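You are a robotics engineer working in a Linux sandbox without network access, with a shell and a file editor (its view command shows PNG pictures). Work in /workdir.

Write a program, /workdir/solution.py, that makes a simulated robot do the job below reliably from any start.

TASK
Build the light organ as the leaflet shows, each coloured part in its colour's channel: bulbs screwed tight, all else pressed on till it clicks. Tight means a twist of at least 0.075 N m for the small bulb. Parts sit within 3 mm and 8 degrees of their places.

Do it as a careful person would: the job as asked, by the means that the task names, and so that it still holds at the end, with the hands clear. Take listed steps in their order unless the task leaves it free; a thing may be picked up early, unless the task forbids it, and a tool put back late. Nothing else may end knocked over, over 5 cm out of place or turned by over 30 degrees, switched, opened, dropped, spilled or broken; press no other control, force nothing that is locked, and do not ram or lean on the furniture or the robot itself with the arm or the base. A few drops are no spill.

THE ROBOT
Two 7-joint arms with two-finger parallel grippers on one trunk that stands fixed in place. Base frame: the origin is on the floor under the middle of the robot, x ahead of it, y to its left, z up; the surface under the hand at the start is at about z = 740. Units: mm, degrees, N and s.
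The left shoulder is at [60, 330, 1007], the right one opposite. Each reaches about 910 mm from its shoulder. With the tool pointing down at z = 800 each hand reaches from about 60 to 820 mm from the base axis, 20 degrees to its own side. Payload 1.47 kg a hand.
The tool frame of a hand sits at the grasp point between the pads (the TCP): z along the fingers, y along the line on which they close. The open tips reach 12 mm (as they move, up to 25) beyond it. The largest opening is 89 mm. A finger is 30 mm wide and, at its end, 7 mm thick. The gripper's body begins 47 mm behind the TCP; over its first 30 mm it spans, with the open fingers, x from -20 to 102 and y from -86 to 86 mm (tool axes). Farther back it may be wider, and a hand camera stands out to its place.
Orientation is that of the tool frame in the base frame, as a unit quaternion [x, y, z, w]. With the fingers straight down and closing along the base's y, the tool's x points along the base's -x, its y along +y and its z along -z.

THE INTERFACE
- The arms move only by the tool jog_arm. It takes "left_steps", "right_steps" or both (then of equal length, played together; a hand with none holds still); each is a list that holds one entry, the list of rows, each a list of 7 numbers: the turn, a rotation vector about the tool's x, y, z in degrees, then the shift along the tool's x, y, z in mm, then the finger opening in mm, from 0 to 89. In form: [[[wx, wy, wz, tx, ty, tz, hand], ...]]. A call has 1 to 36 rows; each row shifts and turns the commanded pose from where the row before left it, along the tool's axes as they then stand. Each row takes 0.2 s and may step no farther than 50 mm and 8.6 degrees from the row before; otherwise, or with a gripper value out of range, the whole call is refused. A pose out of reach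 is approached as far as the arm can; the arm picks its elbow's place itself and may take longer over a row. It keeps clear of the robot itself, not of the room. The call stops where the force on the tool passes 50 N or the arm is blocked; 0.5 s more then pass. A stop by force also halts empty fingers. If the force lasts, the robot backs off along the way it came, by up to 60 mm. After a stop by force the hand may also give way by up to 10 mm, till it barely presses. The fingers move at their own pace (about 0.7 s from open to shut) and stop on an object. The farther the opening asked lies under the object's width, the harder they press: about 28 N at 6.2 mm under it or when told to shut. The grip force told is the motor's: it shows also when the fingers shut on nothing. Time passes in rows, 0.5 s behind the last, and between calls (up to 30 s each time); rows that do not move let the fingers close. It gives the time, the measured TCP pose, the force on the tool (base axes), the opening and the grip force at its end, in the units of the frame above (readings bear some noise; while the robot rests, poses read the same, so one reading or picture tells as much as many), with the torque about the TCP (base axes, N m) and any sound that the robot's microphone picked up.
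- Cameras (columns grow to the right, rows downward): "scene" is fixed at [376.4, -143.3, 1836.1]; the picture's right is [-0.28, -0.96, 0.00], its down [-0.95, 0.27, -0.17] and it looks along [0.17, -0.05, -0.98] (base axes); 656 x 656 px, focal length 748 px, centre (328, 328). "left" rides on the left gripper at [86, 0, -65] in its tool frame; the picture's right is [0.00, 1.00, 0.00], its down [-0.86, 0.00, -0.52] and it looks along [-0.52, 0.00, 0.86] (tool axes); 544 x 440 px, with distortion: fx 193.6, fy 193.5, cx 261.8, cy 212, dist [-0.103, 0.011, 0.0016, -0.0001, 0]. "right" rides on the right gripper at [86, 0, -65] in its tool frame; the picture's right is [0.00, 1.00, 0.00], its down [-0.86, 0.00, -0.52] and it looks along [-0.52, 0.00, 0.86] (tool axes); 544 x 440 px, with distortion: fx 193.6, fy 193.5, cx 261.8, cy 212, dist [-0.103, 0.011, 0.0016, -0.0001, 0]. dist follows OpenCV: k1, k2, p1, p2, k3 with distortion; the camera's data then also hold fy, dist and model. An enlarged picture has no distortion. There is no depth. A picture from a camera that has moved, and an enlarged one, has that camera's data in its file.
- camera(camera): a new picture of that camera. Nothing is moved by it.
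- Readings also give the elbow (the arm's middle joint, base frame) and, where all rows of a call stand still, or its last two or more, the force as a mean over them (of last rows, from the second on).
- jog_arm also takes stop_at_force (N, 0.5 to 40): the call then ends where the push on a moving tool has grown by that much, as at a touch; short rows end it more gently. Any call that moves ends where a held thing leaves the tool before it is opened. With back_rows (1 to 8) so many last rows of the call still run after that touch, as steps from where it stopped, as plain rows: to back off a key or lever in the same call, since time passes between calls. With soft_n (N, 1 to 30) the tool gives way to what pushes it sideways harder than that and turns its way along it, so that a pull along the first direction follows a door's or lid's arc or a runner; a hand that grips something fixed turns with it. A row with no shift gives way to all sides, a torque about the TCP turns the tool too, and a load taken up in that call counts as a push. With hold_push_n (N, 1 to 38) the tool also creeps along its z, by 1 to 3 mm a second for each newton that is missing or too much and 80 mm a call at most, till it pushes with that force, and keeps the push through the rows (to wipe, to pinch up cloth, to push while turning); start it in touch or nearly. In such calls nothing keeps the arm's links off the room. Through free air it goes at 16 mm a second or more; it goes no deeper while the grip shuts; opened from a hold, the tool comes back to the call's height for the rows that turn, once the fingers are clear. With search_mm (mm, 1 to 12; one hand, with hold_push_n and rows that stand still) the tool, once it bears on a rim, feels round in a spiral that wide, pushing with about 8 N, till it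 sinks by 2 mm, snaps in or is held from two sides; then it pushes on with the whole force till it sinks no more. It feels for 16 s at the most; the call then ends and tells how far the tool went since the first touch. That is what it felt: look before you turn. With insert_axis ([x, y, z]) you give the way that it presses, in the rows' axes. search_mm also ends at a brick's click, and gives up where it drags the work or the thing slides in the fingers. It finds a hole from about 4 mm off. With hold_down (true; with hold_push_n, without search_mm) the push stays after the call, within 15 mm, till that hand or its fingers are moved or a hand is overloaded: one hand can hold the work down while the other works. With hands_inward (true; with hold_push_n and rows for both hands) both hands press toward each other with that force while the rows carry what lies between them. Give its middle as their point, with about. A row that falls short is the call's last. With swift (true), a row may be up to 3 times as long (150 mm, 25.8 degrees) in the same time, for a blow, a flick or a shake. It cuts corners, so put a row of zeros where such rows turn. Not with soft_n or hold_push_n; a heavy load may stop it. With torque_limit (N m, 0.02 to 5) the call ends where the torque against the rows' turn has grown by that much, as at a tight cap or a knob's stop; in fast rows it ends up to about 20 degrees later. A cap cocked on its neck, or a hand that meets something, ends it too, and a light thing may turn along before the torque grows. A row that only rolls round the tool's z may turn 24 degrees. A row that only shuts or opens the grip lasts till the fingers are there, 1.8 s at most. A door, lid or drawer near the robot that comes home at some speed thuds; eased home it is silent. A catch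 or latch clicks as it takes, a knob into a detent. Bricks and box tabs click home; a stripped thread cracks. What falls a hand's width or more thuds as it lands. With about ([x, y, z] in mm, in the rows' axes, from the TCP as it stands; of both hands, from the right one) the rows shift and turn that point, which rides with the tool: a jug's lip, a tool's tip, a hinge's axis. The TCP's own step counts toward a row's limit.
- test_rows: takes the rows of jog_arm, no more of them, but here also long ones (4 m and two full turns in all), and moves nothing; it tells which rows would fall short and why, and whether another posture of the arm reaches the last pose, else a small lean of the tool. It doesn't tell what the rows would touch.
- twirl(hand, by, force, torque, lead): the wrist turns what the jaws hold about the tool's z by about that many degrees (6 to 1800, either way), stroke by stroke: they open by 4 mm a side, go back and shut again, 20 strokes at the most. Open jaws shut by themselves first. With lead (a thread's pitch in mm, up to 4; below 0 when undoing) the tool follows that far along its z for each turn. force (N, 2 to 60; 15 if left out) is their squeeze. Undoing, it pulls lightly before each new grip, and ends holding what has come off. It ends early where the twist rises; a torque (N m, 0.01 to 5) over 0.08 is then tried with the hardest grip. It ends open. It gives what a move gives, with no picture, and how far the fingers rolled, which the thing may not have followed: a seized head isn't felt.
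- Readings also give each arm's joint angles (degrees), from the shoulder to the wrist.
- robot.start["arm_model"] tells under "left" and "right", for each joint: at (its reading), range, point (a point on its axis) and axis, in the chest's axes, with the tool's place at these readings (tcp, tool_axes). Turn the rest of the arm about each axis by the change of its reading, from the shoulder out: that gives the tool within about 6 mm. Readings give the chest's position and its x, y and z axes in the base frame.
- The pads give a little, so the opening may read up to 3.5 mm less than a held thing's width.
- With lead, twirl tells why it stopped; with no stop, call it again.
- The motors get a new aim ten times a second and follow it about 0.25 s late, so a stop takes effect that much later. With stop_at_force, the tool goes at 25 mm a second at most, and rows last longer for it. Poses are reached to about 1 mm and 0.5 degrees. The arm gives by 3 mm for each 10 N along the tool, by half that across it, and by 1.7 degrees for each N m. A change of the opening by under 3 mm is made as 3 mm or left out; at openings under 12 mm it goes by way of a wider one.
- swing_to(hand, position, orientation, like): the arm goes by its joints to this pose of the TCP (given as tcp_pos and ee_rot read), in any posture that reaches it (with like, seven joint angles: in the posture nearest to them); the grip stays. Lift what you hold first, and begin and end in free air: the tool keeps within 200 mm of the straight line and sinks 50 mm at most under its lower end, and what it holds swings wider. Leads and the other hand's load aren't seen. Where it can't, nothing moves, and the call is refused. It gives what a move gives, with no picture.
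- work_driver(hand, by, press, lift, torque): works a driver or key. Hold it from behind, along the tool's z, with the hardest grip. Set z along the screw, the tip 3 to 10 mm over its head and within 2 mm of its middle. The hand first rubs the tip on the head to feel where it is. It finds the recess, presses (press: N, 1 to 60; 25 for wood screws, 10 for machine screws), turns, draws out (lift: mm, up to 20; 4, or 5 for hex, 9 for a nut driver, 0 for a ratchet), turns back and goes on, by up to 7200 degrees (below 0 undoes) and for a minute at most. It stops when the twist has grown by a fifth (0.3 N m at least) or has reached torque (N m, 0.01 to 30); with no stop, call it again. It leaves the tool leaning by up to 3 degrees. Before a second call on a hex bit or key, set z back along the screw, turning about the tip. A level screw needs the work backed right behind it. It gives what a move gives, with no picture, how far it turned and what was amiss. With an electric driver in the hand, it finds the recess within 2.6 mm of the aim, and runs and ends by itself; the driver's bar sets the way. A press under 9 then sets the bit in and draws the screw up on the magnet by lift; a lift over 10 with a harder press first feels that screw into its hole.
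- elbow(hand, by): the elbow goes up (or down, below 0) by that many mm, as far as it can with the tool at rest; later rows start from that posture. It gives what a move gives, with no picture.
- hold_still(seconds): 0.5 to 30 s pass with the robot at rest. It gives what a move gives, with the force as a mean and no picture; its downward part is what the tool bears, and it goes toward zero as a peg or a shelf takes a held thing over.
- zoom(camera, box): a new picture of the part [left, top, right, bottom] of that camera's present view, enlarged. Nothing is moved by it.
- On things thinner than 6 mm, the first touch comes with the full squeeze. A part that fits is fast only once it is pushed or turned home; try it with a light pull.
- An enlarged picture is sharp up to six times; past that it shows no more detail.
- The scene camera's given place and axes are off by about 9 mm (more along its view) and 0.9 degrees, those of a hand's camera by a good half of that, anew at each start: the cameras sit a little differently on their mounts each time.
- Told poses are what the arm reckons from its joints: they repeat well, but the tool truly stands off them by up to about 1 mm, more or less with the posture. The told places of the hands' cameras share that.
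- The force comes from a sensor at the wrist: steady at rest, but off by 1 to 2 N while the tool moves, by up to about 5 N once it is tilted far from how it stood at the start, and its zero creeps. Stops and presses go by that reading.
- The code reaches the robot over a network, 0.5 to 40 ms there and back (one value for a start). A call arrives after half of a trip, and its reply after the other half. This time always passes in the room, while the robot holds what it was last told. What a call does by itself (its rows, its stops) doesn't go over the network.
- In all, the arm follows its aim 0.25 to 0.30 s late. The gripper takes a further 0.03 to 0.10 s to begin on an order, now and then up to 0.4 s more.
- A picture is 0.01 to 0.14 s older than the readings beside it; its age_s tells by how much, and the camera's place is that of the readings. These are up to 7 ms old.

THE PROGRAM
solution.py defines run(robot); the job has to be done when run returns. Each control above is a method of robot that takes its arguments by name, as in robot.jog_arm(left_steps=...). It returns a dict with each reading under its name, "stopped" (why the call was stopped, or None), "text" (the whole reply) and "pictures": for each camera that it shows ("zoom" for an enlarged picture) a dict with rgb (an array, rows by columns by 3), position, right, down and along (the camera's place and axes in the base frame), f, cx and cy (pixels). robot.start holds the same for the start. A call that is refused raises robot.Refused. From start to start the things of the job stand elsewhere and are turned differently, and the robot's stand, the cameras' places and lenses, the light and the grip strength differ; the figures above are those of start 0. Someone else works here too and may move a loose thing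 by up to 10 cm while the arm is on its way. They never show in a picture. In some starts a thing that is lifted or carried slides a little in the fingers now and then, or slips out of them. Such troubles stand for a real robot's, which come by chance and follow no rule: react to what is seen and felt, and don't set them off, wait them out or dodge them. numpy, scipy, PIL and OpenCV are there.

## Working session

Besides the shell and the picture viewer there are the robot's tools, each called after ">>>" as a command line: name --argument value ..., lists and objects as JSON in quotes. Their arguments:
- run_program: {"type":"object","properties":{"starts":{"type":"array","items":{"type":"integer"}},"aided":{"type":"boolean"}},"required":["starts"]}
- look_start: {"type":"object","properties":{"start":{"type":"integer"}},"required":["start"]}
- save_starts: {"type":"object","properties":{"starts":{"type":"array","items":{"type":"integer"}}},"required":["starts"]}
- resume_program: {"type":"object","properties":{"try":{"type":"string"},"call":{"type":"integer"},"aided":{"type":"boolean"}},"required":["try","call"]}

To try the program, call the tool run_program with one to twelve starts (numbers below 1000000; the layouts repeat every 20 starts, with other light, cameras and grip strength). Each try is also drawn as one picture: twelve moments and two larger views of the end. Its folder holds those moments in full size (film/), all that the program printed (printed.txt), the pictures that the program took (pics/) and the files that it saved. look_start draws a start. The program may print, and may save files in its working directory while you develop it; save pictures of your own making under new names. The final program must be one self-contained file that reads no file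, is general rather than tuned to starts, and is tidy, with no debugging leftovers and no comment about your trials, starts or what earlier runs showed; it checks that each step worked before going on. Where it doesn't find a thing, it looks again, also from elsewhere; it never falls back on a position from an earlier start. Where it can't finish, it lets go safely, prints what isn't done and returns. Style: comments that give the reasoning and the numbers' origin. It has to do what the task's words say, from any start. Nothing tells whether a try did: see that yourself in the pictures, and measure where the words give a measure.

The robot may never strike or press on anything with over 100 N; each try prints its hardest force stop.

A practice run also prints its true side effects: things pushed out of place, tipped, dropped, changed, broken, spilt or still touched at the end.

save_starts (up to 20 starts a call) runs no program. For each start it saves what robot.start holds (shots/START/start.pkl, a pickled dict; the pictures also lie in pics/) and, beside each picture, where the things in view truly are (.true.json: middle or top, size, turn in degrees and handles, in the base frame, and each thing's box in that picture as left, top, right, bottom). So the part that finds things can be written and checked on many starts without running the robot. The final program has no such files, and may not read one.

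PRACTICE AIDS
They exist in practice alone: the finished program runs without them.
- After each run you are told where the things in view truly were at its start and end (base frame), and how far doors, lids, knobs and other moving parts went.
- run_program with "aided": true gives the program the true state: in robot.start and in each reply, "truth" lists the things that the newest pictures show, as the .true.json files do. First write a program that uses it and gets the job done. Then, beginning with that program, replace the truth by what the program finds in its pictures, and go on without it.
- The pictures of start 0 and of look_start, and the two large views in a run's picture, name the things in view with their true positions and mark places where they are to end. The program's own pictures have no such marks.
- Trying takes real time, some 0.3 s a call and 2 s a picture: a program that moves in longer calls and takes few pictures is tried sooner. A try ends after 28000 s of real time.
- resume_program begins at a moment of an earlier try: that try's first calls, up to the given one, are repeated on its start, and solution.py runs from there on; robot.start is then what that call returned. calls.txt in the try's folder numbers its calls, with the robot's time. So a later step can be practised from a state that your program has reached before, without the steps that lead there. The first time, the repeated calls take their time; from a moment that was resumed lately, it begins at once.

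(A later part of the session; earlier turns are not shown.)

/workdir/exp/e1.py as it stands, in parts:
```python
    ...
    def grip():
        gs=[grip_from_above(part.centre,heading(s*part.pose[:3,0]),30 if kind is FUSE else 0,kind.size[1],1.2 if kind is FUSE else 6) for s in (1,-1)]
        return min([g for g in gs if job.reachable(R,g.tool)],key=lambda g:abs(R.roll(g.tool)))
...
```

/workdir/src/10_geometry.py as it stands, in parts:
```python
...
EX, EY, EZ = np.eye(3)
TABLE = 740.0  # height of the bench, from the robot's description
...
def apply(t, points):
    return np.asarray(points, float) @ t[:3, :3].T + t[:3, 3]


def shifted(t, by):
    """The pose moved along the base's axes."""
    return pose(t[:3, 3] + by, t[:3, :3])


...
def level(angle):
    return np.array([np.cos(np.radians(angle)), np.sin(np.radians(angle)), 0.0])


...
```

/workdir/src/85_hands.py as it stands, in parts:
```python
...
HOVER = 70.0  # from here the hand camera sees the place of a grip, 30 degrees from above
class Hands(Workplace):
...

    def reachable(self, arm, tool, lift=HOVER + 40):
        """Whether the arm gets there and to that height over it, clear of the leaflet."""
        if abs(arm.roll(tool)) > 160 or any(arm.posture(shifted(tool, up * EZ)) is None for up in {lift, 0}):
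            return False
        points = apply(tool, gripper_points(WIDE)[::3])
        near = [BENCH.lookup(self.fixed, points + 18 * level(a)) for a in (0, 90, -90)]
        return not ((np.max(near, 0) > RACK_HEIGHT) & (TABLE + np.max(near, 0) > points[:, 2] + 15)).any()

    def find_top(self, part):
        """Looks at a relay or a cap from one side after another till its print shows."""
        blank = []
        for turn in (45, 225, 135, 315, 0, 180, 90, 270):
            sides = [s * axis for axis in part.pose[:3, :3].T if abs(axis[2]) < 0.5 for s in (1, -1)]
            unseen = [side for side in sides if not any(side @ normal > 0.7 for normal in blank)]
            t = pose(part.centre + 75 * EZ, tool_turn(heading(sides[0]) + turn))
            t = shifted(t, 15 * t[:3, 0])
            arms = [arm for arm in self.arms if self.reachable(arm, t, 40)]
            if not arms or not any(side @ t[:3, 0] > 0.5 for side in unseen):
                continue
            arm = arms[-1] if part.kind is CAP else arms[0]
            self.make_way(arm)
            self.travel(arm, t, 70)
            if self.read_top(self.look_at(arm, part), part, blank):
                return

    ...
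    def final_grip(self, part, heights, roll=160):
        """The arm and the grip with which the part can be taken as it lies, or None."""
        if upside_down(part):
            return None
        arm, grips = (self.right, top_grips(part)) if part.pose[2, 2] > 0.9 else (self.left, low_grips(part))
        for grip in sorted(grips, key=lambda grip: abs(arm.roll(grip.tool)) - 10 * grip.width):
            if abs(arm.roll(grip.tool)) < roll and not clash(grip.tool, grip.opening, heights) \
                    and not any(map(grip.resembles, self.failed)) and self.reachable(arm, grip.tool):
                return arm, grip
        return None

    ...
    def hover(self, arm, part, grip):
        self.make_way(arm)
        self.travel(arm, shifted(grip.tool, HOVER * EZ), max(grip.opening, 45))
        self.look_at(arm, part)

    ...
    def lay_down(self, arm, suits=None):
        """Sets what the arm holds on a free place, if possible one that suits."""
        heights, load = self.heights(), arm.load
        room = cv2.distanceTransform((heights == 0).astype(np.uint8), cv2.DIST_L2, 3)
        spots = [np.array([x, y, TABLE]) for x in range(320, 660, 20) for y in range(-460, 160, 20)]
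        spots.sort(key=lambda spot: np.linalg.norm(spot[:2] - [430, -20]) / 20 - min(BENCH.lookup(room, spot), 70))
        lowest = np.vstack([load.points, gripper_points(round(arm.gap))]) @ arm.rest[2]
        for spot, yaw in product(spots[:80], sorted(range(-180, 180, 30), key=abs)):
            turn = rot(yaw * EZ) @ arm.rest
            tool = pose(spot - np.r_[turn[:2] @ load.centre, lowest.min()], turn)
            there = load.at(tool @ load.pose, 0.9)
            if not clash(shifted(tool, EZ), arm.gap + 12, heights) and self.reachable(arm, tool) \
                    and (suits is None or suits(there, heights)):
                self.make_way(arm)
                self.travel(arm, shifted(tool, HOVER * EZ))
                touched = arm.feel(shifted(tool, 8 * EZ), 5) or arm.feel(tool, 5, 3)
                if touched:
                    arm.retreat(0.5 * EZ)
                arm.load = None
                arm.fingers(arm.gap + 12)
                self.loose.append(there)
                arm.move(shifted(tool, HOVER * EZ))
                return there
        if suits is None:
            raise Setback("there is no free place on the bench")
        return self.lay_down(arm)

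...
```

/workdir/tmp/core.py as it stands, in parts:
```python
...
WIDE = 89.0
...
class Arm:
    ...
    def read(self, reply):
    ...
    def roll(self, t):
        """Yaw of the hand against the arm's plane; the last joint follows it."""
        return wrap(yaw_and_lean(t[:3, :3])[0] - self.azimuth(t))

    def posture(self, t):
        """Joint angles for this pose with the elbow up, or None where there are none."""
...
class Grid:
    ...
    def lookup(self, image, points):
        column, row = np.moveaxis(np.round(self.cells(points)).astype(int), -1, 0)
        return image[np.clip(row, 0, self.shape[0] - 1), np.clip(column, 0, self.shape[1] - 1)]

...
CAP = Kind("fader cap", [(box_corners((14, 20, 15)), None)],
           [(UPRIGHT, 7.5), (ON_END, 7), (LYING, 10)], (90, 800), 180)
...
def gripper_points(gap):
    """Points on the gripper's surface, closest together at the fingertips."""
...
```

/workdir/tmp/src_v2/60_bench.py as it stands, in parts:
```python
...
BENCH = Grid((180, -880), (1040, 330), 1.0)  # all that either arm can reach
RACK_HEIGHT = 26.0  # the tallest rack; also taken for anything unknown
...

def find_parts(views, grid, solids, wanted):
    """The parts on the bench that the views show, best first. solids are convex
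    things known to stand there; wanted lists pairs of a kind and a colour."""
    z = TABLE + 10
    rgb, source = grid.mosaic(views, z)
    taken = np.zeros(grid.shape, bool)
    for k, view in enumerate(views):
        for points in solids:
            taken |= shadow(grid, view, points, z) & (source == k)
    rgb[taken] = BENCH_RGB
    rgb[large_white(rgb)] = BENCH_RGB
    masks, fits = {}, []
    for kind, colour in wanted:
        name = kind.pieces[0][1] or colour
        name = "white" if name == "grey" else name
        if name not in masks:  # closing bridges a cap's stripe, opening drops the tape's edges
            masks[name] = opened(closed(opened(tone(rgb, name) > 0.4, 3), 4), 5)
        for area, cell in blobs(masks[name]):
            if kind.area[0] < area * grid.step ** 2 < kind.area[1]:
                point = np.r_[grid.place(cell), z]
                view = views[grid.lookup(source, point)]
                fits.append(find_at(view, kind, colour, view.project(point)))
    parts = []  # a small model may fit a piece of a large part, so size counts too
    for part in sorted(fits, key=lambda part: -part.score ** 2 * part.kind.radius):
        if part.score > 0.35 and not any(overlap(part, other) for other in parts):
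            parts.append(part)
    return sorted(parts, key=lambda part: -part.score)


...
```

View /workdir/tmp/a.png

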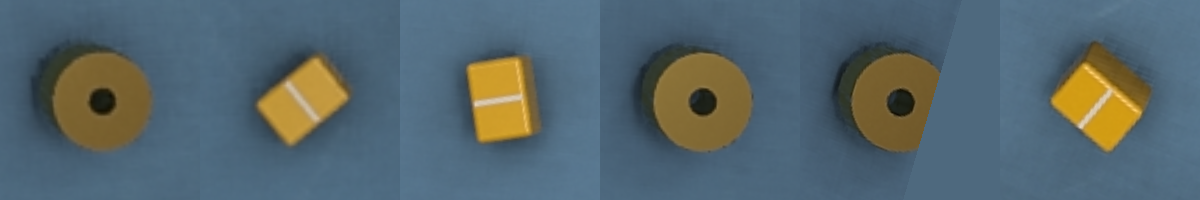

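```bash
cd /workdir && cat > tmp/ed.py <<'E'
def sub(f,a,b,n=1):
    f='/workdir/src/'+f; s=open(f).read(); assert s.count(a)>=1,(f,a); open(f,'w').write(s.replace(a,b,n))
def between(f,a,b,new):
    f='/workdir/src/'+f; s=open(f).read(); i=s.index(a); j=s.index(b,i) if b else len(s); open(f,'w').write(s[:i]+new+s[j:])
E
python3 - <<'E'
exec(open('/workdir/tmp/ed.py').read())
f='60_bench.py'
sub(f,'def find_parts','''def brass(rgb, cell):
    """Whether a yellow patch is brass, which is 1.3 times as red as the bench is light; a cap is twice."""
    patch, around = (cv2.getRectSubPix(rgb, (size, size), tuple(cell)) for size in (15, 61))
    return np.percentile(patch[..., 0], 75) < 1.55 * np.median(around.mean(-1))


def find_parts''')
sub(f,'''            if kind.area[0] < area * grid.step ** 2 < kind.area[1]:
''','''            if kind.area[0] < area * grid.step ** 2 < kind.area[1] \\
                    and not (kind is CAP and colour == "yellow" and brass(rgb, cell)):
''')
f='85_hands.py'
between(f,'    def reachable','    def find_top','''    def reachable(self, arm, tool, gap, lift=HOVER + 30):
        """Whether the arm gets there and to that height over it, 12 mm clear of the leaflet."""
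        if abs(arm.roll(tool)) > 160 or any(arm.posture(shifted(tool, up * EZ)) is None for up in (lift, 0)):
            return False
        points = apply(tool, gripper_points(round(gap))[::3])
        near = np.max([BENCH.lookup(self.fixed, points + 12 * level(a)) for a in (0, 90, -90)], 0)
        return not ((near > RACK_HEIGHT) & (TABLE + near > points[:, 2] + 10)).any()

''')
sub(f,'self.reachable(arm, t, 40)','self.reachable(arm, t, 70, 40)')
sub(f,'self.reachable(arm, grip.tool)','self.reachable(arm, grip.tool, grip.opening)',5)
sub(f,'self.reachable(arm, tool) ','self.reachable(arm, tool, WIDE) ')
sub(f,'max(grip.opening, 45)','max(grip.opening, 30)')
E
python3 build.py exp/h.py exp/full.py; cd tmp; python3 t12.py | grep -v "None"; grep -n "def travel" -A14 ../src/85_hands.py | head -5
```

```text
0 2.3s
   yellow fader cap: (475,-494)0.78 (541,193)0.46
1 3.2s
   yellow fader cap: (490,-600)0.84 (600,36)0.39 (540,92)0.37
2 2.1s
     GRIP fuse [ 604. -107.  745.] right lean 10 skew 0 clash 9
   yellow fader cap: (768,-324)0.84 (542,137)0.40
3 2.1s
     GRIP red fader cap [ 870. -506.  747.] right lean 40 skew -20 clash 0
4 2.1s

5 1.9s
6 1.8s

7 1.8s

9 1.9s

12 1.9s
13 2.1s
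   yellow fader cap: (752,-241)0.78 (542,86)0.37
18 1.8s

16:    def travel(self, arm, goal, opening=None):
17-        """Up, across and down, 25 mm over everything and over a dome that may have been moved."""
18-        points = gripper_points(round(max(arm.gap, opening or 0)))[::5]
19-        if arm.load is not None:
20-            points = np.vstack([points, arm.load.points])
```

>>> run_program --starts '[0,1,3,4,5,6,7,8,9,10,12,13]'

```text
start 0: the program ran to its end; ended at 1850 s after 1047 calls; force stops 0; side effects: none; picture: runs/015_start0/film.png
truly, at the start (base frame, mm): light organ base middle [400.0, -249.0, 761.0], turned -162.0 degrees; red filter card middle [398.0, -439.0, 745.0], turned -60.0 degrees; cartridge fuse middle [765.0, -236.0, 745.0], turned 71.0 degrees; lamp relay middle [461.0, -52.0, 748.0], turned 87.0 degrees; red fader cap middle [791.0, -313.0, 747.0], turned -89.0 degrees; small bulb middle [690.0, -128.0, 753.0], turned -99.0 degrees; red lamp dome middle [617.0, -291.0, 765.0], turned -44.0 degrees; yellow filter card middle [704.0, -197.0, 745.0], turned 173.0 degrees; cartridge fuse middle [533.0, 45.0, 745.0], turned -134.0 degrees; lamp relay middle [768.0, 53.0, 748.0], turned 80.0 degrees; yellow fader cap middle [476.0, -493.0, 747.0], turned 161.0 degrees; small bulb middle [741.0, -34.0, 753.0], turned -108.0 degrees; yellow lamp dome middle [761.0, -404.0, 765.0], turned -56.0 degrees; blue filter card middle [704.0, -272.0, 745.0], turned 36.0 degrees; cartridge fuse middle [595.0, 6.0, 745.0], turned -84.0 degrees; lamp relay middle [385.0, 81.0, 748.0], turned -157.0 degrees
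truly, at the end (base frame, mm): light organ base middle [399.0, -249.0, 761.0], turned -162.0 degrees; red filter card middle [469.0, -231.0, 786.0], turned 18.0 degrees; cartridge fuse middle [323.0, -248.0, 773.0], turned -162.0 degrees; lamp relay middle [466.0, -168.0, 772.0], turned 18.0 degrees; red fader cap middle [433.0, -181.0, 780.0], turned -162.0 degrees; small bulb middle [345.0, -316.0, 792.0], turned -134.0 degrees; red lamp dome middle [482.0, -272.0, 796.0], turned 24.0 degrees; yellow filter card middle [400.0, -253.0, 786.0], turned 18.0 degrees; cartridge fuse middle [460.0, -204.0, 773.0], turned -162.0 degrees; lamp relay middle [328.0, -212.0, 772.0], turned 18.0 degrees; yellow fader cap middle [364.0, -203.0, 780.0], turned -163.0 degrees; small bulb middle [482.0, -272.0, 792.0], turned -165.0 degrees; yellow lamp dome middle [413.0, -294.0, 796.0], turned 28.0 degrees; blue filter card middle [332.0, -275.0, 786.0], turned 18.0 degrees; cartridge fuse middle [392.0, -226.0, 773.0], turned 18.0 degrees; lamp relay middle [397.0, -190.0, 772.0], turned 17.0 degrees

start 1: the program ran to its end; ended at 1975 s after 1143 calls; force stops 0; side effects: none; picture: runs/015_start1/film.png
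truly, at the start (base frame, mm): light organ base middle [583.0, -336.0, 761.0], turned -92.0 degrees; red filter card middle [667.0, -504.0, 745.0], turned -4.0 degrees; cartridge fuse middle [466.0, 14.0, 745.0], turned 40.0 degrees; lamp relay middle [570.0, -26.0, 748.0], turned -95.0 degrees; red fader cap middle [783.0, -489.0, 747.0], turned -158.0 degrees; small bulb middle [766.0, -370.0, 753.0], turned -67.0 degrees; red lamp dome middle [720.0, -255.0, 765.0], turned 177.0 degrees; yellow filter card middle [645.0, -728.0, 745.0], turned 167.0 degrees; cartridge fuse middle [599.0, -81.0, 745.0], turned 82.0 degrees; lamp relay middle [457.0, -228.0, 748.0], turned -140.0 degrees; yellow fader cap middle [491.0, -600.0, 747.0], turned 177.0 degrees; small bulb middle [510.0, -50.0, 753.0], turned 102.0 degrees; yellow lamp dome middle [758.0, -613.0, 765.0], turned 152.0 degrees; blue filter card middle [441.0, -486.0, 745.0], turned -8.0 degrees; cartridge fuse middle [397.0, -383.0, 745.0], turned 85.0 degrees; lamp relay middle [701.0, -361.0, 748.0], turned -78.0 degrees
truly, at the end (base frame, mm): light organ base middle [580.0, -338.0, 761.0], turned -92.0 degrees; red filter card middle [588.0, -266.0, 786.0], turned -92.0 degrees; cartridge fuse middle [554.0, -409.0, 773.0], turned -92.0 degrees; lamp relay middle [523.0, -392.0, 772.0], turned -92.0 degrees; red fader cap middle [528.0, -283.0, 780.0], turned -93.0 degrees; small bulb middle [631.0, -267.0, 791.0], turned -105.0 degrees; red lamp dome middle [631.0, -267.0, 796.0], turned 77.0 degrees; yellow filter card middle [585.0, -338.0, 787.0], turned 88.0 degrees; cartridge fuse middle [556.0, -337.0, 773.0], turned 88.0 degrees; lamp relay middle [527.0, -248.0, 772.0], turned 88.0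 degrees; yellow fader cap middle [526.0, -355.0, 780.0], turned 88.0 degrees; small bulb middle [628.0, -339.0, 792.0], turned -82.0 degrees; yellow lamp dome middle [628.0, -339.0, 796.0], turned 82.0 degrees; blue filter card middle [582.0, -410.0, 786.0], turned -92.0 degrees; cartridge fuse middle [559.0, -265.0, 773.0], turned 88.0 degrees; lamp relay middle [525.0, -320.0, 772.0], turned 88.0 degrees

start 3: the program ran to its end; ended at 1880 s after 1110 calls; force stops 0; side effects: none; picture: runs/015_start3/film.png
truly, at the start (base frame, mm): light organ base middle [578.0, -240.0, 761.0], turned -90.0 degrees; red filter card middle [740.0, -299.0, 745.0], turned -118.0 degrees; cartridge fuse middle [709.0, -229.0, 745.0], turned 139.0 degrees; lamp relay middle [487.0, 91.0, 748.0], turned -28.0 degrees; red fader cap middle [870.0, -506.0, 747.0], turned 43.0 degrees; small bulb middle [392.0, -190.0, 753.0], turned -114.0 degrees; red lamp dome middle [703.0, -423.0, 765.0], turned -101.0 degrees; yellow filter card middle [682.0, -510.0, 745.0], turned 109.0 degrees; cartridge fuse middle [567.0, 57.0, 745.0], turned 10.0 degrees; lamp relay middle [341.0, -143.0, 748.0], turned 67.0 degrees; yellow fader cap middle [774.0, -484.0, 747.0], turned -34.0 degrees; small bulb middle [424.0, -104.0, 753.0], turned 33.0 degrees; yellow lamp dome middle [582.0, -588.0, 765.0], turned 67.0 degrees; blue filter card middle [453.0, -440.0, 745.0], turned 124.0 degrees; cartridge fuse middle [453.0, -303.0, 745.0], turned -89.0 degrees; lamp relay middle [519.0, 2.0, 748.0], turned 90.0 degrees
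truly, at the end (base frame, mm): light organ base middle [577.0, -240.0, 761.0], turned -90.0 degrees; red filter card middle [582.0, -168.0, 786.0], turned 90.0 degrees; cartridge fuse middle [553.0, -240.0, 773.0], turned 90.0 degrees; lamp relay middle [522.0, -152.0, 772.0], turned 90.0 degrees; red fader cap middle [523.0, -187.0, 780.0], turned 90.0 degrees; small bulb middle [625.0, -169.0, 792.0], turned -84.0 degrees; red lamp dome middle [625.0, -169.0, 796.0], turned 96.0 degrees; yellow filter card middle [582.0, -240.0, 786.0], turned 90.0 degrees; cartridge fuse middle [553.0, -169.0, 773.0], turned -90.0 degrees; lamp relay middle [521.0, -296.0, 772.0], turned 90.0 degrees; yellow fader cap middle [523.0, -259.0, 780.0], turned -90.0 degrees; small bulb middle [625.0, -241.0, 791.0], turned -85.0 degrees; yellow lamp dome middle [625.0, -241.0, 796.0], turned 82.0 degrees; blue filter card middle [582.0, -313.0, 787.0], turned 90.0 degrees; cartridge fuse middle [553.0, -312.0, 773.0], turned -90.0 degrees; lamp relay middle [521.0, -224.0, 772.0], turned 89.0 degrees

start 4: the program ran to its end; ended at 1884 s after 1094 calls; force stops 0; side effects: none; picture: runs/015_start4/film.png
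truly, at the start (base frame, mm): light organ base middle [470.0, -212.0, 761.0], turned 179.0 degrees; red filter card middle [758.0, -184.0, 745.0], turned -114.0 degrees; cartridge fuse middle [470.0, -376.0, 745.0], turned 162.0 degrees; lamp relay middle [835.0, 39.0, 748.0], turned 144.0 degrees; red fader cap middle [423.0, -338.0, 747.0], turned -99.0 degrees; small bulb middle [778.0, -253.0, 753.0], turned -39.0 degrees; red lamp dome middle [727.0, -388.0, 765.0], turned 170.0 degrees; yellow filter card middle [564.0, -398.0, 748.0], turned -118.0 degrees; cartridge fuse middle [719.0, -99.0, 745.0], turned 162.0 degrees; lamp relay middle [500.0, 65.0, 748.0], turned -94.0 degrees; yellow fader cap middle [474.0, -575.0, 747.0], turned -21.0 degrees; small bulb middle [646.0, -126.0, 753.0], turned -135.0 degrees; yellow lamp dome middle [718.0, -613.0, 765.0], turned -172.0 degrees; blue filter card middle [366.0, -471.0, 745.0], turned -152.0 degrees; cartridge fuse middle [632.0, -349.0, 745.0], turned -123.0 degrees; lamp relay middle [631.0, -298.0, 748.0], turned -3.0 degrees
truly, at the end (base frame, mm): light organ base middle [468.0, -214.0, 761.0], turned 178.0 degrees; red filter card middle [539.0, -221.0, 786.0], turned -2.0 degrees; cartridge fuse middle [397.0, -187.0, 773.0], turned 178.0 degrees; lamp relay middle [486.0, -158.0, 772.0], turned -3.0 degrees; red fader cap middle [523.0, -162.0, 780.0], turned -2.0 degrees; red lamp dome middle [538.0, -264.0, 796.0], turned 173.0 degrees; yellow filter card middle [467.0, -219.0, 786.0], turned -2.0 degrees; cartridge fuse middle [469.0, -190.0, 773.0], turned 178.0 degrees; lamp relay middle [414.0, -155.0, 772.0], turned -2.0 degrees; yellow fader cap middle [451.0, -159.0, 780.0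], turned -2.0 degrees; small bulb middle [394.0, -259.0, 792.0], turned 18.0 degrees; yellow lamp dome middle [466.0, -261.0, 796.0], turned 169.0 degrees; blue filter card middle [395.0, -216.0, 786.0], turned -2.0 degrees; cartridge fuse middle [540.0, -192.0, 773.0], turned -2.0 degrees; lamp relay middle [558.0, -161.0, 772.0], turned -3.0 degrees; blue fader cap middle [379.0, -156.0, 780.0], turned -2.0 degrees

start 5: the program ran to its end; ended at 1798 s after 1055 calls; force stops 0; side effects: none; picture: runs/015_start5/film.png
truly, at the start (base frame, mm): light organ base middle [546.0, -236.0, 761.0], turned -90.0 degrees; red filter card middle [492.0, -500.0, 745.0], turned -162.0 degrees; cartridge fuse middle [773.0, -73.0, 745.0], turned 158.0 degrees; lamp relay middle [565.0, 6.0, 748.0], turned -151.0 degrees; red fader cap middle [547.0, -540.0, 747.0], turned -154.0 degrees; small bulb middle [352.0, -52.0, 753.0], turned -133.0 degrees; red lamp dome middle [681.0, -592.0, 765.0], turned -73.0 degrees; yellow filter card middle [410.0, -288.0, 745.0], turned -56.0 degrees; cartridge fuse middle [547.0, 53.0, 745.0], turned -38.0 degrees; lamp relay middle [349.0, -140.0, 748.0], turned 142.0 degrees; yellow fader cap middle [686.0, -312.0, 747.0], turned 172.0 degrees; small bulb middle [466.0, 37.0, 753.0], turned -65.0 degrees; yellow lamp dome middle [764.0, -345.0, 765.0], turned -81.0 degrees; blue filter card middle [718.0, -426.0, 745.0], turned 164.0 degrees; cartridge fuse middle [712.0, -31.0, 745.0], turned 177.0 degrees; lamp relay middle [407.0, -107.0, 748.0], turned -89.0 degrees
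truly, at the end (base frame, mm): light organ base middle [546.0, -236.0, 761.0], turned -90.0 degrees; red filter card middle [551.0, -164.0, 786.0], turned 90.0 degrees; cartridge fuse middle [522.0, -164.0, 773.0], turned 90.0 degrees; lamp relay middle [490.0, -292.0, 772.0], turned 91.0 degrees; red fader cap middle [492.0, -183.0, 780.0], turned -90.0 degrees; small bulb middle [594.0, -308.0, 792.0], turned -81.0 degrees; red lamp dome middle [594.0, -164.0, 796.0], turned 78.0 degrees; yellow filter card middle [551.0, -236.0, 786.0], turned 90.0 degrees; cartridge fuse middle [522.0, -236.0, 773.0], turned -90.0 degrees; lamp relay middle [490.0, -220.0, 772.0], turned 90.0 degrees; yellow fader cap middle [492.0, -255.0, 780.0], turned -90.0 degrees; small bulb middle [594.0, -236.0, 791.0], turned -87.0 degrees; yellow lamp dome middle [594.0, -236.0, 796.0], turned 81.0 degrees; blue filter card middle [551.0, -308.0, 786.0], turned 91.0 degrees; cartridge fuse middle [522.0, -308.0, 773.0], turned 90.0 degrees; lamp relay middle [490.0, -148.0, 772.0], turned 90.0 degrees

start 6: the program ran to its end; ended at 2666 s after 1796 calls; force stops 0; side effects: none; picture: runs/015_start6/film.png
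truly, at the start (base frame, mm): light organ base middle [576.0, -251.0, 761.0], turned 0.0 degrees; red filter card middle [608.0, -527.0, 745.0], turned 157.0 degrees; cartridge fuse middle [527.0, -135.0, 745.0], turned 0.0 degrees; lamp relay middle [443.0, 79.0, 748.0], turned 166.0 degrees; red fader cap middle [787.0, -511.0, 747.0], turned 44.0 degrees; small bulb middle [358.0, -198.0, 753.0], turned 85.0 degrees; red lamp dome middle [504.0, -565.0, 765.0], turned 94.0 degrees; yellow filter card middle [767.0, -377.0, 745.0], turned 19.0 degrees; cartridge fuse middle [505.0, 93.0, 745.0], turned 96.0 degrees; lamp relay middle [420.0, -58.0, 748.0], turned -168.0 degrees; yellow fader cap middle [406.0, -484.0, 747.0], turned 136.0 degrees; small bulb middle [584.0, 3.0, 753.0], turned 84.0 degrees; yellow lamp dome middle [707.0, -539.0, 765.0], turned -135.0 degrees; blue filter card middle [332.0, -375.0, 745.0], turned -69.0 degrees; cartridge fuse middle [439.0, 28.0, 745.0], turned -36.0 degrees; lamp relay middle [703.0, 21.0, 748.0], turned -103.0 degrees
truly, at the end (base frame, mm): light organ base middle [575.0, -251.0, 761.0], turned 0.0 degrees; red filter card middle [502.0, -247.0, 786.0], turned 0.0 degrees; cartridge fuse middle [502.0, -276.0, 773.0], turned 0.0 degrees; lamp relay middle [631.0, -307.0, 772.0], turned 1.0 degrees; red fader cap middle [522.0, -305.0, 780.0], turned 0.0 degrees; small bulb middle [502.0, -204.0, 792.0], turned 12.0 degrees; red lamp dome middle [502.0, -204.0, 796.0], turned 174.0 degrees; yellow filter card middle [575.0, -246.0, 786.0], turned 1.0 degrees; cartridge fuse middle [647.0, -275.0, 773.0], turned -180.0 degrees; lamp relay middle [487.0, -308.0, 772.0], turned 1.0 degrees; yellow fader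 cap middle [594.0, -305.0, 780.0], turned -179.0 degrees; small bulb middle [419.0, -19.0, 767.0], turned 91.0 degrees; yellow lamp dome middle [574.0, -203.0, 796.0], turned -175.0 degrees; blue filter card middle [647.0, -246.0, 786.0], turned 0.0 degrees; cartridge fuse middle [575.0, -275.0, 773.0], turned 0.0 degrees; lamp relay middle [559.0, -307.0, 772.0], turned 0.0 degrees

start 7: the program ran to its end; ended at 2231 s after 1332 calls; force stops 0; side effects: none; picture: runs/015_start7/film.png
truly, at the start (base frame, mm): light organ base middle [628.0, -214.0, 761.0], turned -174.0 degrees; red filter card middle [356.0, -439.0, 745.0], turned -67.0 degrees; cartridge fuse middle [400.0, -109.0, 745.0], turned 104.0 degrees; lamp relay middle [391.0, -37.0, 748.0], turned 73.0 degrees; red fader cap middle [662.0, -452.0, 747.0], turned -77.0 degrees; small bulb middle [772.0, -58.0, 753.0], turned -48.0 degrees; red lamp dome middle [666.0, -387.0, 773.0], turned -87.0 degrees; yellow filter card middle [463.0, -212.0, 745.0], turned 72.0 degrees; cartridge fuse middle [524.0, 31.0, 745.0], turned 46.0 degrees; lamp relay middle [591.0, -16.0, 748.0], turned 19.0 degrees; yellow fader cap middle [455.0, -432.0, 747.0], turned -81.0 degrees; small bulb middle [750.0, 6.0, 753.0], turned -38.0 degrees; yellow lamp dome middle [740.0, -511.0, 765.0], turned 107.0 degrees; blue filter card middle [417.0, -293.0, 745.0], turned -38.0 degrees; cartridge fuse middle [775.0, 84.0, 745.0], turned -162.0 degrees; lamp relay middle [460.0, -133.0, 748.0], turned -149.0 degrees
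truly, at the end (base frame, mm): light organ base middle [627.0, -215.0, 761.0], turned -174.0 degrees; red filter card middle [699.0, -213.0, 786.0], turned 6.0 degrees; cartridge fuse middle [624.0, -191.0, 773.0], turned -174.0 degrees; lamp relay middle [708.0, -150.0, 772.0], turned 6.0 degrees; red fader cap middle [674.0, -156.0, 780.0], turned 6.0 degrees; small bulb middle [703.0, -255.0, 792.0], turned 24.0 degrees; red lamp dome middle [703.0, -255.0, 796.0], turned 27.0 degrees; yellow filter card middle [627.0, -220.0, 786.0], turned 6.0 degrees; cartridge fuse middle [695.0, -184.0, 773.0], turned -174.0 degrees; lamp relay middle [565.0, -165.0, 772.0], turned 6.0 degrees; yellow fader cap middle [602.0, -163.0, 780.0], turned 6.0 degrees; small bulb middle [560.0, -270.0, 792.0], turned 26.0 degrees; yellow lamp dome middle [632.0, -263.0, 796.0], turned 174.0 degrees; blue filter card middle [556.0, -228.0, 786.0], turned 6.0 degrees; cartridge fuse middle [552.0, -199.0, 773.0], turned -174.0 degrees; lamp relay middle [637.0, -158.0, 772.0], turned 5.0 degrees

start 8: the program ran to its end; ended at 1847 s after 1064 calls; force stops 0; side effects: none; picture: runs/015_start8/film.png
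truly, at the start (base frame, mm): light organ base middle [578.0, -240.0, 761.0], turned -90.0 degrees; red filter card middle [440.0, -205.0, 745.0], turned -39.0 degrees; cartridge fuse middle [416.0, -71.0, 745.0], turned 118.0 degrees; lamp relay middle [585.0, 0.0, 748.0], turned 77.0 degrees; red fader cap middle [446.0, -378.0, 747.0], turned -95.0 degrees; small bulb middle [745.0, -110.0, 753.0], turned -3.0 degrees; red lamp dome middle [684.0, -581.0, 765.0], turned 74.0 degrees; yellow filter card middle [461.0, -309.0, 745.0], turned 53.0 degrees; cartridge fuse middle [513.0, 36.0, 745.0], turned 73.0 degrees; lamp relay middle [731.0, -314.0, 748.0], turned -116.0 degrees; yellow fader cap middle [343.0, -346.0, 747.0], turned -115.0 degrees; small bulb middle [775.0, 51.0, 753.0], turned -20.0 degrees; yellow lamp dome middle [723.0, -464.0, 765.0], turned 145.0 degrees; blue filter card middle [771.0, -245.0, 745.0], turned 52.0 degrees; cartridge fuse middle [362.0, -178.0, 745.0], turned 166.0 degrees; lamp relay middle [736.0, -171.0, 748.0], turned 18.0 degrees
truly, at the end (base frame, mm): light organ base middle [579.0, -240.0, 761.0], turned -90.0 degrees; red filter card middle [584.0, -168.0, 786.0], turned 90.0 degrees; cartridge fuse middle [555.0, -240.0, 773.0], turned 90.0 degrees; lamp relay middle [523.0, -224.0, 772.0], turned 90.0 degrees; red fader cap middle [525.0, -187.0, 780.0], turned -90.0 degrees; small bulb middle [627.0, -240.0, 791.0], turned -104.0 degrees; red lamp dome middle [627.0, -168.0, 796.0], turned 105.0 degrees; yellow filter card middle [584.0, -240.0, 786.0], turned 90.0 degrees; cartridge fuse middle [555.0, -312.0, 773.0], turned 90.0 degrees; lamp relay middle [523.0, -296.0, 772.0], turned 90.0 degrees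; yellow fader cap middle [525.0, -259.0, 780.0], turned -90.0 degrees; small bulb middle [627.0, -312.0, 792.0], turned -68.0 degrees; yellow lamp dome middle [627.0, -240.0, 796.0], turned 96.0 degrees; blue filter card middle [584.0, -312.0, 787.0], turned 90.0 degrees; cartridge fuse middle [555.0, -168.0, 773.0], turned 90.0 degrees; lamp relay middle [523.0, -152.0, 772.0], turned 90.0 degrees

start 9: the program ran to its end; ended at 1775 s after 1017 calls; force stops 0; side effects: none; picture: runs/015_start9/film.png
truly, at the start (base frame, mm): light organ base middle [439.0, -244.0, 761.0], turned -167.0 degrees; red filter card middle [680.0, -148.0, 745.0], turned 177.0 degrees; cartridge fuse middle [488.0, 115.0, 745.0], turned 67.0 degrees; lamp relay middle [422.0, -8.0, 748.0], turned -178.0 degrees; red fader cap middle [632.0, -290.0, 747.0], turned -33.0 degrees; small bulb middle [665.0, 106.0, 753.0], turned 95.0 degrees; red lamp dome middle [712.0, -539.0, 765.0], turned 146.0 degrees; yellow filter card middle [706.0, -363.0, 745.0], turned -150.0 degrees; cartridge fuse middle [361.0, -87.0, 745.0], turned -28.0 degrees; lamp relay middle [716.0, -6.0, 748.0], turned 110.0 degrees; yellow fader cap middle [441.0, -382.0, 747.0], turned 39.0 degrees; small bulb middle [426.0, -68.0, 753.0], turned -171.0 degrees; yellow lamp dome middle [812.0, -508.0, 765.0], turned 75.0 degrees; blue filter card middle [730.0, -283.0, 745.0], turned 59.0 degrees; cartridge fuse middle [590.0, 46.0, 745.0], turned -38.0 degrees; lamp relay middle [735.0, -63.0, 748.0], turned -145.0 degrees
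truly, at the end (base frame, mm): light organ base middle [437.0, -245.0, 761.0], turned -167.0 degrees; red filter card middle [508.0, -234.0, 786.0], turned 13.0 degrees; cartridge fuse middle [361.0, -237.0, 773.0], turned -167.0 degrees; lamp relay middle [440.0, -187.0, 772.0], turned 13.0 degrees; red fader cap middle [477.0, -180.0, 780.0], turned 13.0 degrees; small bulb middle [377.0, -307.0, 792.0], turned -158.0 degrees; red lamp dome middle [518.0, -276.0, 796.0], turned 23.0 degrees; yellow filter card middle [438.0, -250.0, 786.0], turned 13.0 degrees; cartridge fuse middle [431.0, -221.0, 773.0], turned 13.0 degrees; lamp relay middle [370.0, -202.0, 772.0], turned 13.0 degrees; yellow fader cap middle [406.0, -196.0, 780.0], turned 12.0 degrees; small bulb middle [447.0, -292.0, 792.0], turned -157.0 degrees; yellow lamp dome middle [447.0, -292.0, 796.0], turned 17.0 degrees; blue filter card middle [367.0, -266.0, 787.0], turned 12.0 degrees; cartridge fuse middle [501.0, -206.0, 774.0], turned 13.0 degrees; lamp relay middle [510.0, -171.0, 772.0], turned 12.0 degrees

start 10: the program ran to its end; ended at 2390 s after 1606 calls; force stops 0; side effects: none; picture: runs/015_start10/film.png
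truly, at the start (base frame, mm): light organ base middle [578.0, -240.0, 761.0], turned -90.0 degrees; red filter card middle [597.0, -543.0, 745.0], turned -92.0 degrees; cartridge fuse middle [336.0, -97.0, 745.0], turned -49.0 degrees; lamp relay middle [377.0, 45.0, 748.0], turned -137.0 degrees; red fader cap middle [630.0, -542.0, 747.0], turned 167.0 degrees; small bulb middle [771.0, 30.0, 753.0], turned 85.0 degrees; red lamp dome middle [726.0, -607.0, 765.0], turned -28.0 degrees; yellow filter card middle [435.0, -591.0, 745.0], turned 142.0 degrees; cartridge fuse middle [452.0, -146.0, 745.0], turned 107.0 degrees; lamp relay middle [450.0, -241.0, 748.0], turned 57.0 degrees; yellow fader cap middle [387.0, -361.0, 747.0], turned -140.0 degrees; small bulb middle [723.0, -54.0, 753.0], turned 109.0 degrees; yellow lamp dome middle [679.0, -429.0, 765.0], turned 99.0 degrees; blue filter card middle [371.0, -180.0, 745.0], turned 153.0 degrees; cartridge fuse middle [769.0, -366.0, 745.0], turned -148.0 degrees; lamp relay middle [586.0, -11.0, 748.0], turned -81.0 degrees
truly, at the end (base frame, mm): light organ base middle [578.0, -240.0, 761.0], turned -90.0 degrees; red filter card middle [583.0, -168.0, 786.0], turned 90.0 degrees; cartridge fuse middle [554.0, -168.0, 773.0], turned -90.0 degrees; lamp relay middle [522.0, -224.0, 772.0], turned 90.0 degrees; red fader cap middle [524.0, -187.0, 780.0], turned -90.0 degrees; small bulb middle [458.0, 59.0, 767.0], turned 103.0 degrees; red lamp dome middle [626.0, -168.0, 796.0], turned 82.0 degrees; yellow filter card middle [583.0, -240.0, 786.0], turned 90.0 degrees; cartridge fuse middle [554.0, -240.0, 773.0], turned 90.0 degrees; lamp relay middle [522.0, -152.0, 772.0], turned 90.0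 degrees; yellow fader cap middle [524.0, -259.0, 780.0], turned -90.0 degrees; small bulb middle [626.0, -168.0, 792.0], turned -69.0 degrees; yellow lamp dome middle [626.0, -240.0, 796.0], turned 95.0 degrees; blue filter card middle [584.0, -312.0, 786.0], turned 90.0 degrees; cartridge fuse middle [555.0, -312.0, 773.0], turned 90.0 degrees; lamp relay middle [523.0, -296.0, 772.0], turned 90.0 degrees

start 12: the program ran to its end; ended at 2189 s after 1313 calls; force stops 0; side effects: none; picture: runs/015_start12/film.png
truly, at the start (base frame, mm): light organ base middle [506.0, -290.0, 761.0], turned 177.0 degrees; red filter card middle [711.0, -540.0, 745.0], turned 80.0 degrees; cartridge fuse middle [476.0, -75.0, 745.0], turned -60.0 degrees; lamp relay middle [382.0, 17.0, 748.0], turned -99.0 degrees; red fader cap middle [683.0, -383.0, 747.0], turned 4.0 degrees; small bulb middle [311.0, -146.0, 753.0], turned 160.0 degrees; red lamp dome middle [392.0, -456.0, 765.0], turned 5.0 degrees; yellow filter card middle [416.0, -119.0, 745.0], turned -44.0 degrees; cartridge fuse middle [339.0, -51.0, 745.0], turned -173.0 degrees; lamp relay middle [684.0, -195.0, 748.0], turned 139.0 degrees; yellow fader cap middle [740.0, -458.0, 747.0], turned 172.0 degrees; small bulb middle [763.0, -185.0, 753.0], turned 170.0 degrees; yellow lamp dome middle [707.0, -284.0, 765.0], turned 114.0 degrees; blue filter card middle [752.0, -400.0, 745.0], turned -73.0 degrees; cartridge fuse middle [554.0, 62.0, 751.0], turned -83.0 degrees; lamp relay middle [521.0, -32.0, 748.0], turned -118.0 degrees
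truly, at the end (base frame, mm): light organ base middle [504.0, -291.0, 761.0], turned 177.0 degrees; red filter card middle [575.0, -300.0, 787.0], turned -3.0 degrees; cartridge fuse middle [433.0, -264.0, 773.0], turned -3.0 degrees; lamp relay middle [451.0, -232.0, 772.0], turned -2.0 degrees; red fader cap middle [560.0, -240.0, 781.0], turned -3.0 degrees; small bulb middle [501.0, -339.0, 792.0], turned 25.0 degrees; red lamp dome middle [573.0, -343.0, 796.0], turned -172.0 degrees; yellow filter card middle [503.0, -296.0, 786.0], turned -3.0 degrees; cartridge fuse middle [505.0, -267.0, 774.0], turned 177.0 degrees; lamp relay middle [523.0, -236.0, 772.0], turned -3.0 degrees; yellow fader cap middle [488.0, -236.0, 780.0], turned 177.0 degrees; small bulb middle [573.0, -343.0, 792.0], turned 17.0 degrees; yellow lamp dome middle [501.0, -339.0, 796.0], turned 169.0 degrees; blue filter card middle [431.0, -293.0, 786.0], turned -3.0 degrees; cartridge fuse middle [577.0, -271.0, 773.0], turned -3.0 degrees; lamp relay middle [595.0, -240.0, 772.0], turned -3.0 degrees

start 13: the program ran to its end; ended at 1854 s after 1066 calls; force stops 0; side effects: none; picture: runs/015_start13/film.png
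truly, at the start (base frame, mm): light organ base middle [555.0, -310.0, 761.0], turned -91.0 degrees; red filter card middle [633.0, -686.0, 745.0], turned 156.0 degrees; cartridge fuse middle [530.0, -43.0, 745.0], turned 52.0 degrees; lamp relay middle [669.0, -195.0, 748.0], turned 166.0 degrees; red fader cap middle [300.0, -470.0, 747.0], turned 23.0 degrees; small bulb middle [735.0, -152.0, 753.0], turned 77.0 degrees; red lamp dome middle [819.0, -576.0, 765.0], turned -124.0 degrees; yellow filter card middle [417.0, -639.0, 745.0], turned -6.0 degrees; cartridge fuse middle [776.0, 0.0, 745.0], turned 167.0 degrees; lamp relay middle [689.0, -240.0, 748.0], turned 173.0 degrees; yellow fader cap middle [752.0, -239.0, 747.0], turned -87.0 degrees; small bulb middle [764.0, -338.0, 753.0], turned 104.0 degrees; yellow lamp dome middle [696.0, -451.0, 765.0], turned -72.0 degrees; blue filter card middle [697.0, -365.0, 745.0], turned 151.0 degrees; cartridge fuse middle [450.0, -110.0, 745.0], turned -123.0 degrees; lamp relay middle [352.0, -102.0, 748.0], turned -83.0 degrees
truly, at the end (base frame, mm): light organ base middle [554.0, -310.0, 761.0], turned -91.0 degrees; red filter card middle [561.0, -238.0, 786.0], turned 89.0 degrees; cartridge fuse middle [530.0, -310.0, 773.0], turned 89.0 degrees; lamp relay middle [499.0, -293.0, 772.0], turned 89.0 degrees; red fader cap middle [501.0, -256.0, 780.0], turned 89.0 degrees; small bulb middle [604.0, -239.0, 791.0], turned -76.0 degrees; red lamp dome middle [604.0, -239.0, 796.0], turned 93.0 degrees; yellow filter card middle [559.0, -310.0, 786.0], turned 89.0 degrees; cartridge fuse middle [529.0, -381.0, 773.0], turned 89.0 degrees; lamp relay middle [500.0, -221.0, 772.0], turned 88.0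 degrees; yellow fader cap middle [500.0, -328.0, 780.0], turned -92.0 degrees; yellow lamp dome middle [602.0, -311.0, 796.0], turned 91.0 degrees; blue filter card middle [558.0, -382.0, 787.0], turned -91.0 degrees; cartridge fuse middle [532.0, -238.0, 773.0], turned -91.0 degrees; lamp relay middle [498.0, -365.0, 772.0], turned -92.0 degrees; blue fader cap middle [499.0, -400.0, 780.0], turned -91.0 degrees
```

```bash
cd /workdir; for s in 0 1 3 4 5 6 7 8 9 10 12 13; do echo "== $s"; grep -E "SETBACK|AGAIN|NOT HOME|Traceback|Error|^  \[|touched|pull" runs/015_start$s/log.txt | cut -c1-170 | head -30; done
```

```text
== 0
  SETBACK the fingers closed to 0.0 mm instead of 20 @387
== 1
  [703 jog_arm t=1267.4] stopped in row 4 (left hand): the held thing left the tool; the commanded pose is now the measured one
  SETBACK the left arm fell short by 165 mm: stopped in row 4 (left hand): the held thing left the tool; the commanded pose is now the measured one @703
== 3
  SETBACK the right arm fell short by 50 mm: None @386
== 4
  SETBACK the base is not where it was @1025
== 5
== 6
  SETBACK the fingers closed to 0.0 mm instead of 19 @159
  AGAIN @599
  AGAIN @610
  AGAIN @621
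  SETBACK it does not go into its seat @621
  AGAIN @684
  AGAIN @695
  AGAIN @706
  SETBACK it does not go into its seat @706
  AGAIN @755
  AGAIN @766
  SETBACK it is not where it was @800
  SETBACK it is not where it was @821
  SETBACK it is not where it was @842
  SETBACK it is not where it was @895
  touched 40.79 @952
  SETBACK the fingers met something on their way down @952
  SETBACK it is not where it was @1005
  touched 40.39 @1062
  SETBACK the fingers met something on their way down @1062
  SETBACK the fingers closed to 0.0 mm instead of 26 @1119
  SETBACK it is not where it was @1172
  SETBACK it is not where it was @1225
  SETBACK it is not where it was @1278
  touched 6.55 @1336
  SETBACK the fingers closed to 0.0 mm instead of 26 @1338
== 7
  SETBACK the fingers closed to 0.0 mm instead of 38 @150
  AGAIN @773
  SETBACK the base is not where it was @1096
  SETBACK the base is not where it was @1137
  SETBACK the base is not where it was @1178
  SETBACK the base is not where it was @1219
  SETBACK the base is not where it was @1260
  SETBACK the base is not where it was @1300
== 8
  [811 jog_arm t=1440.9] stopped in row 4 (left hand): the held thing left the tool; the commanded pose is now the measured one
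  SETBACK the left arm fell short by 1 mm: stopped in row 4 (left hand): the held thing left the tool; the commanded pose is now the measured one @811
== 9
  SETBACK the fingers closed to 0.0 mm instead of 19 @215
== 10
  AGAIN @539
  AGAIN @551
  AGAIN @563
  SETBACK it does not go into its seat @563
  AGAIN @623
  AGAIN @634
  AGAIN @646
  SETBACK it does not go into its seat @646
  SETBACK it is not where it was @725
  SETBACK it is not where it was @747
  SETBACK it is not where it was @768
  SETBACK it is not where it was @789
  SETBACK it is not where it was @811
  SETBACK it is not where it was @864
  SETBACK it is not where it was @917
  SETBACK it is not where it was @972
  SETBACK it is not where it was @1025
  SETBACK it is not where it was @1078
  SETBACK it is not where it was @1132
  SETBACK it is not where it was @1185
== 12
  AGAIN @197
  SETBACK it does not go into its seat @197
  SETBACK the fingers closed to 0.0 mm instead of 20 @436
  SETBACK the base is not where it was @1083
  SETBACK the base is not where it was @1123
  SETBACK the base is not where it was @1161
  SETBACK the base is not where it was @1201
  SETBACK the base is not where it was @1241
  SETBACK the base is not where it was @1281
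== 13
  AGAIN @849
```

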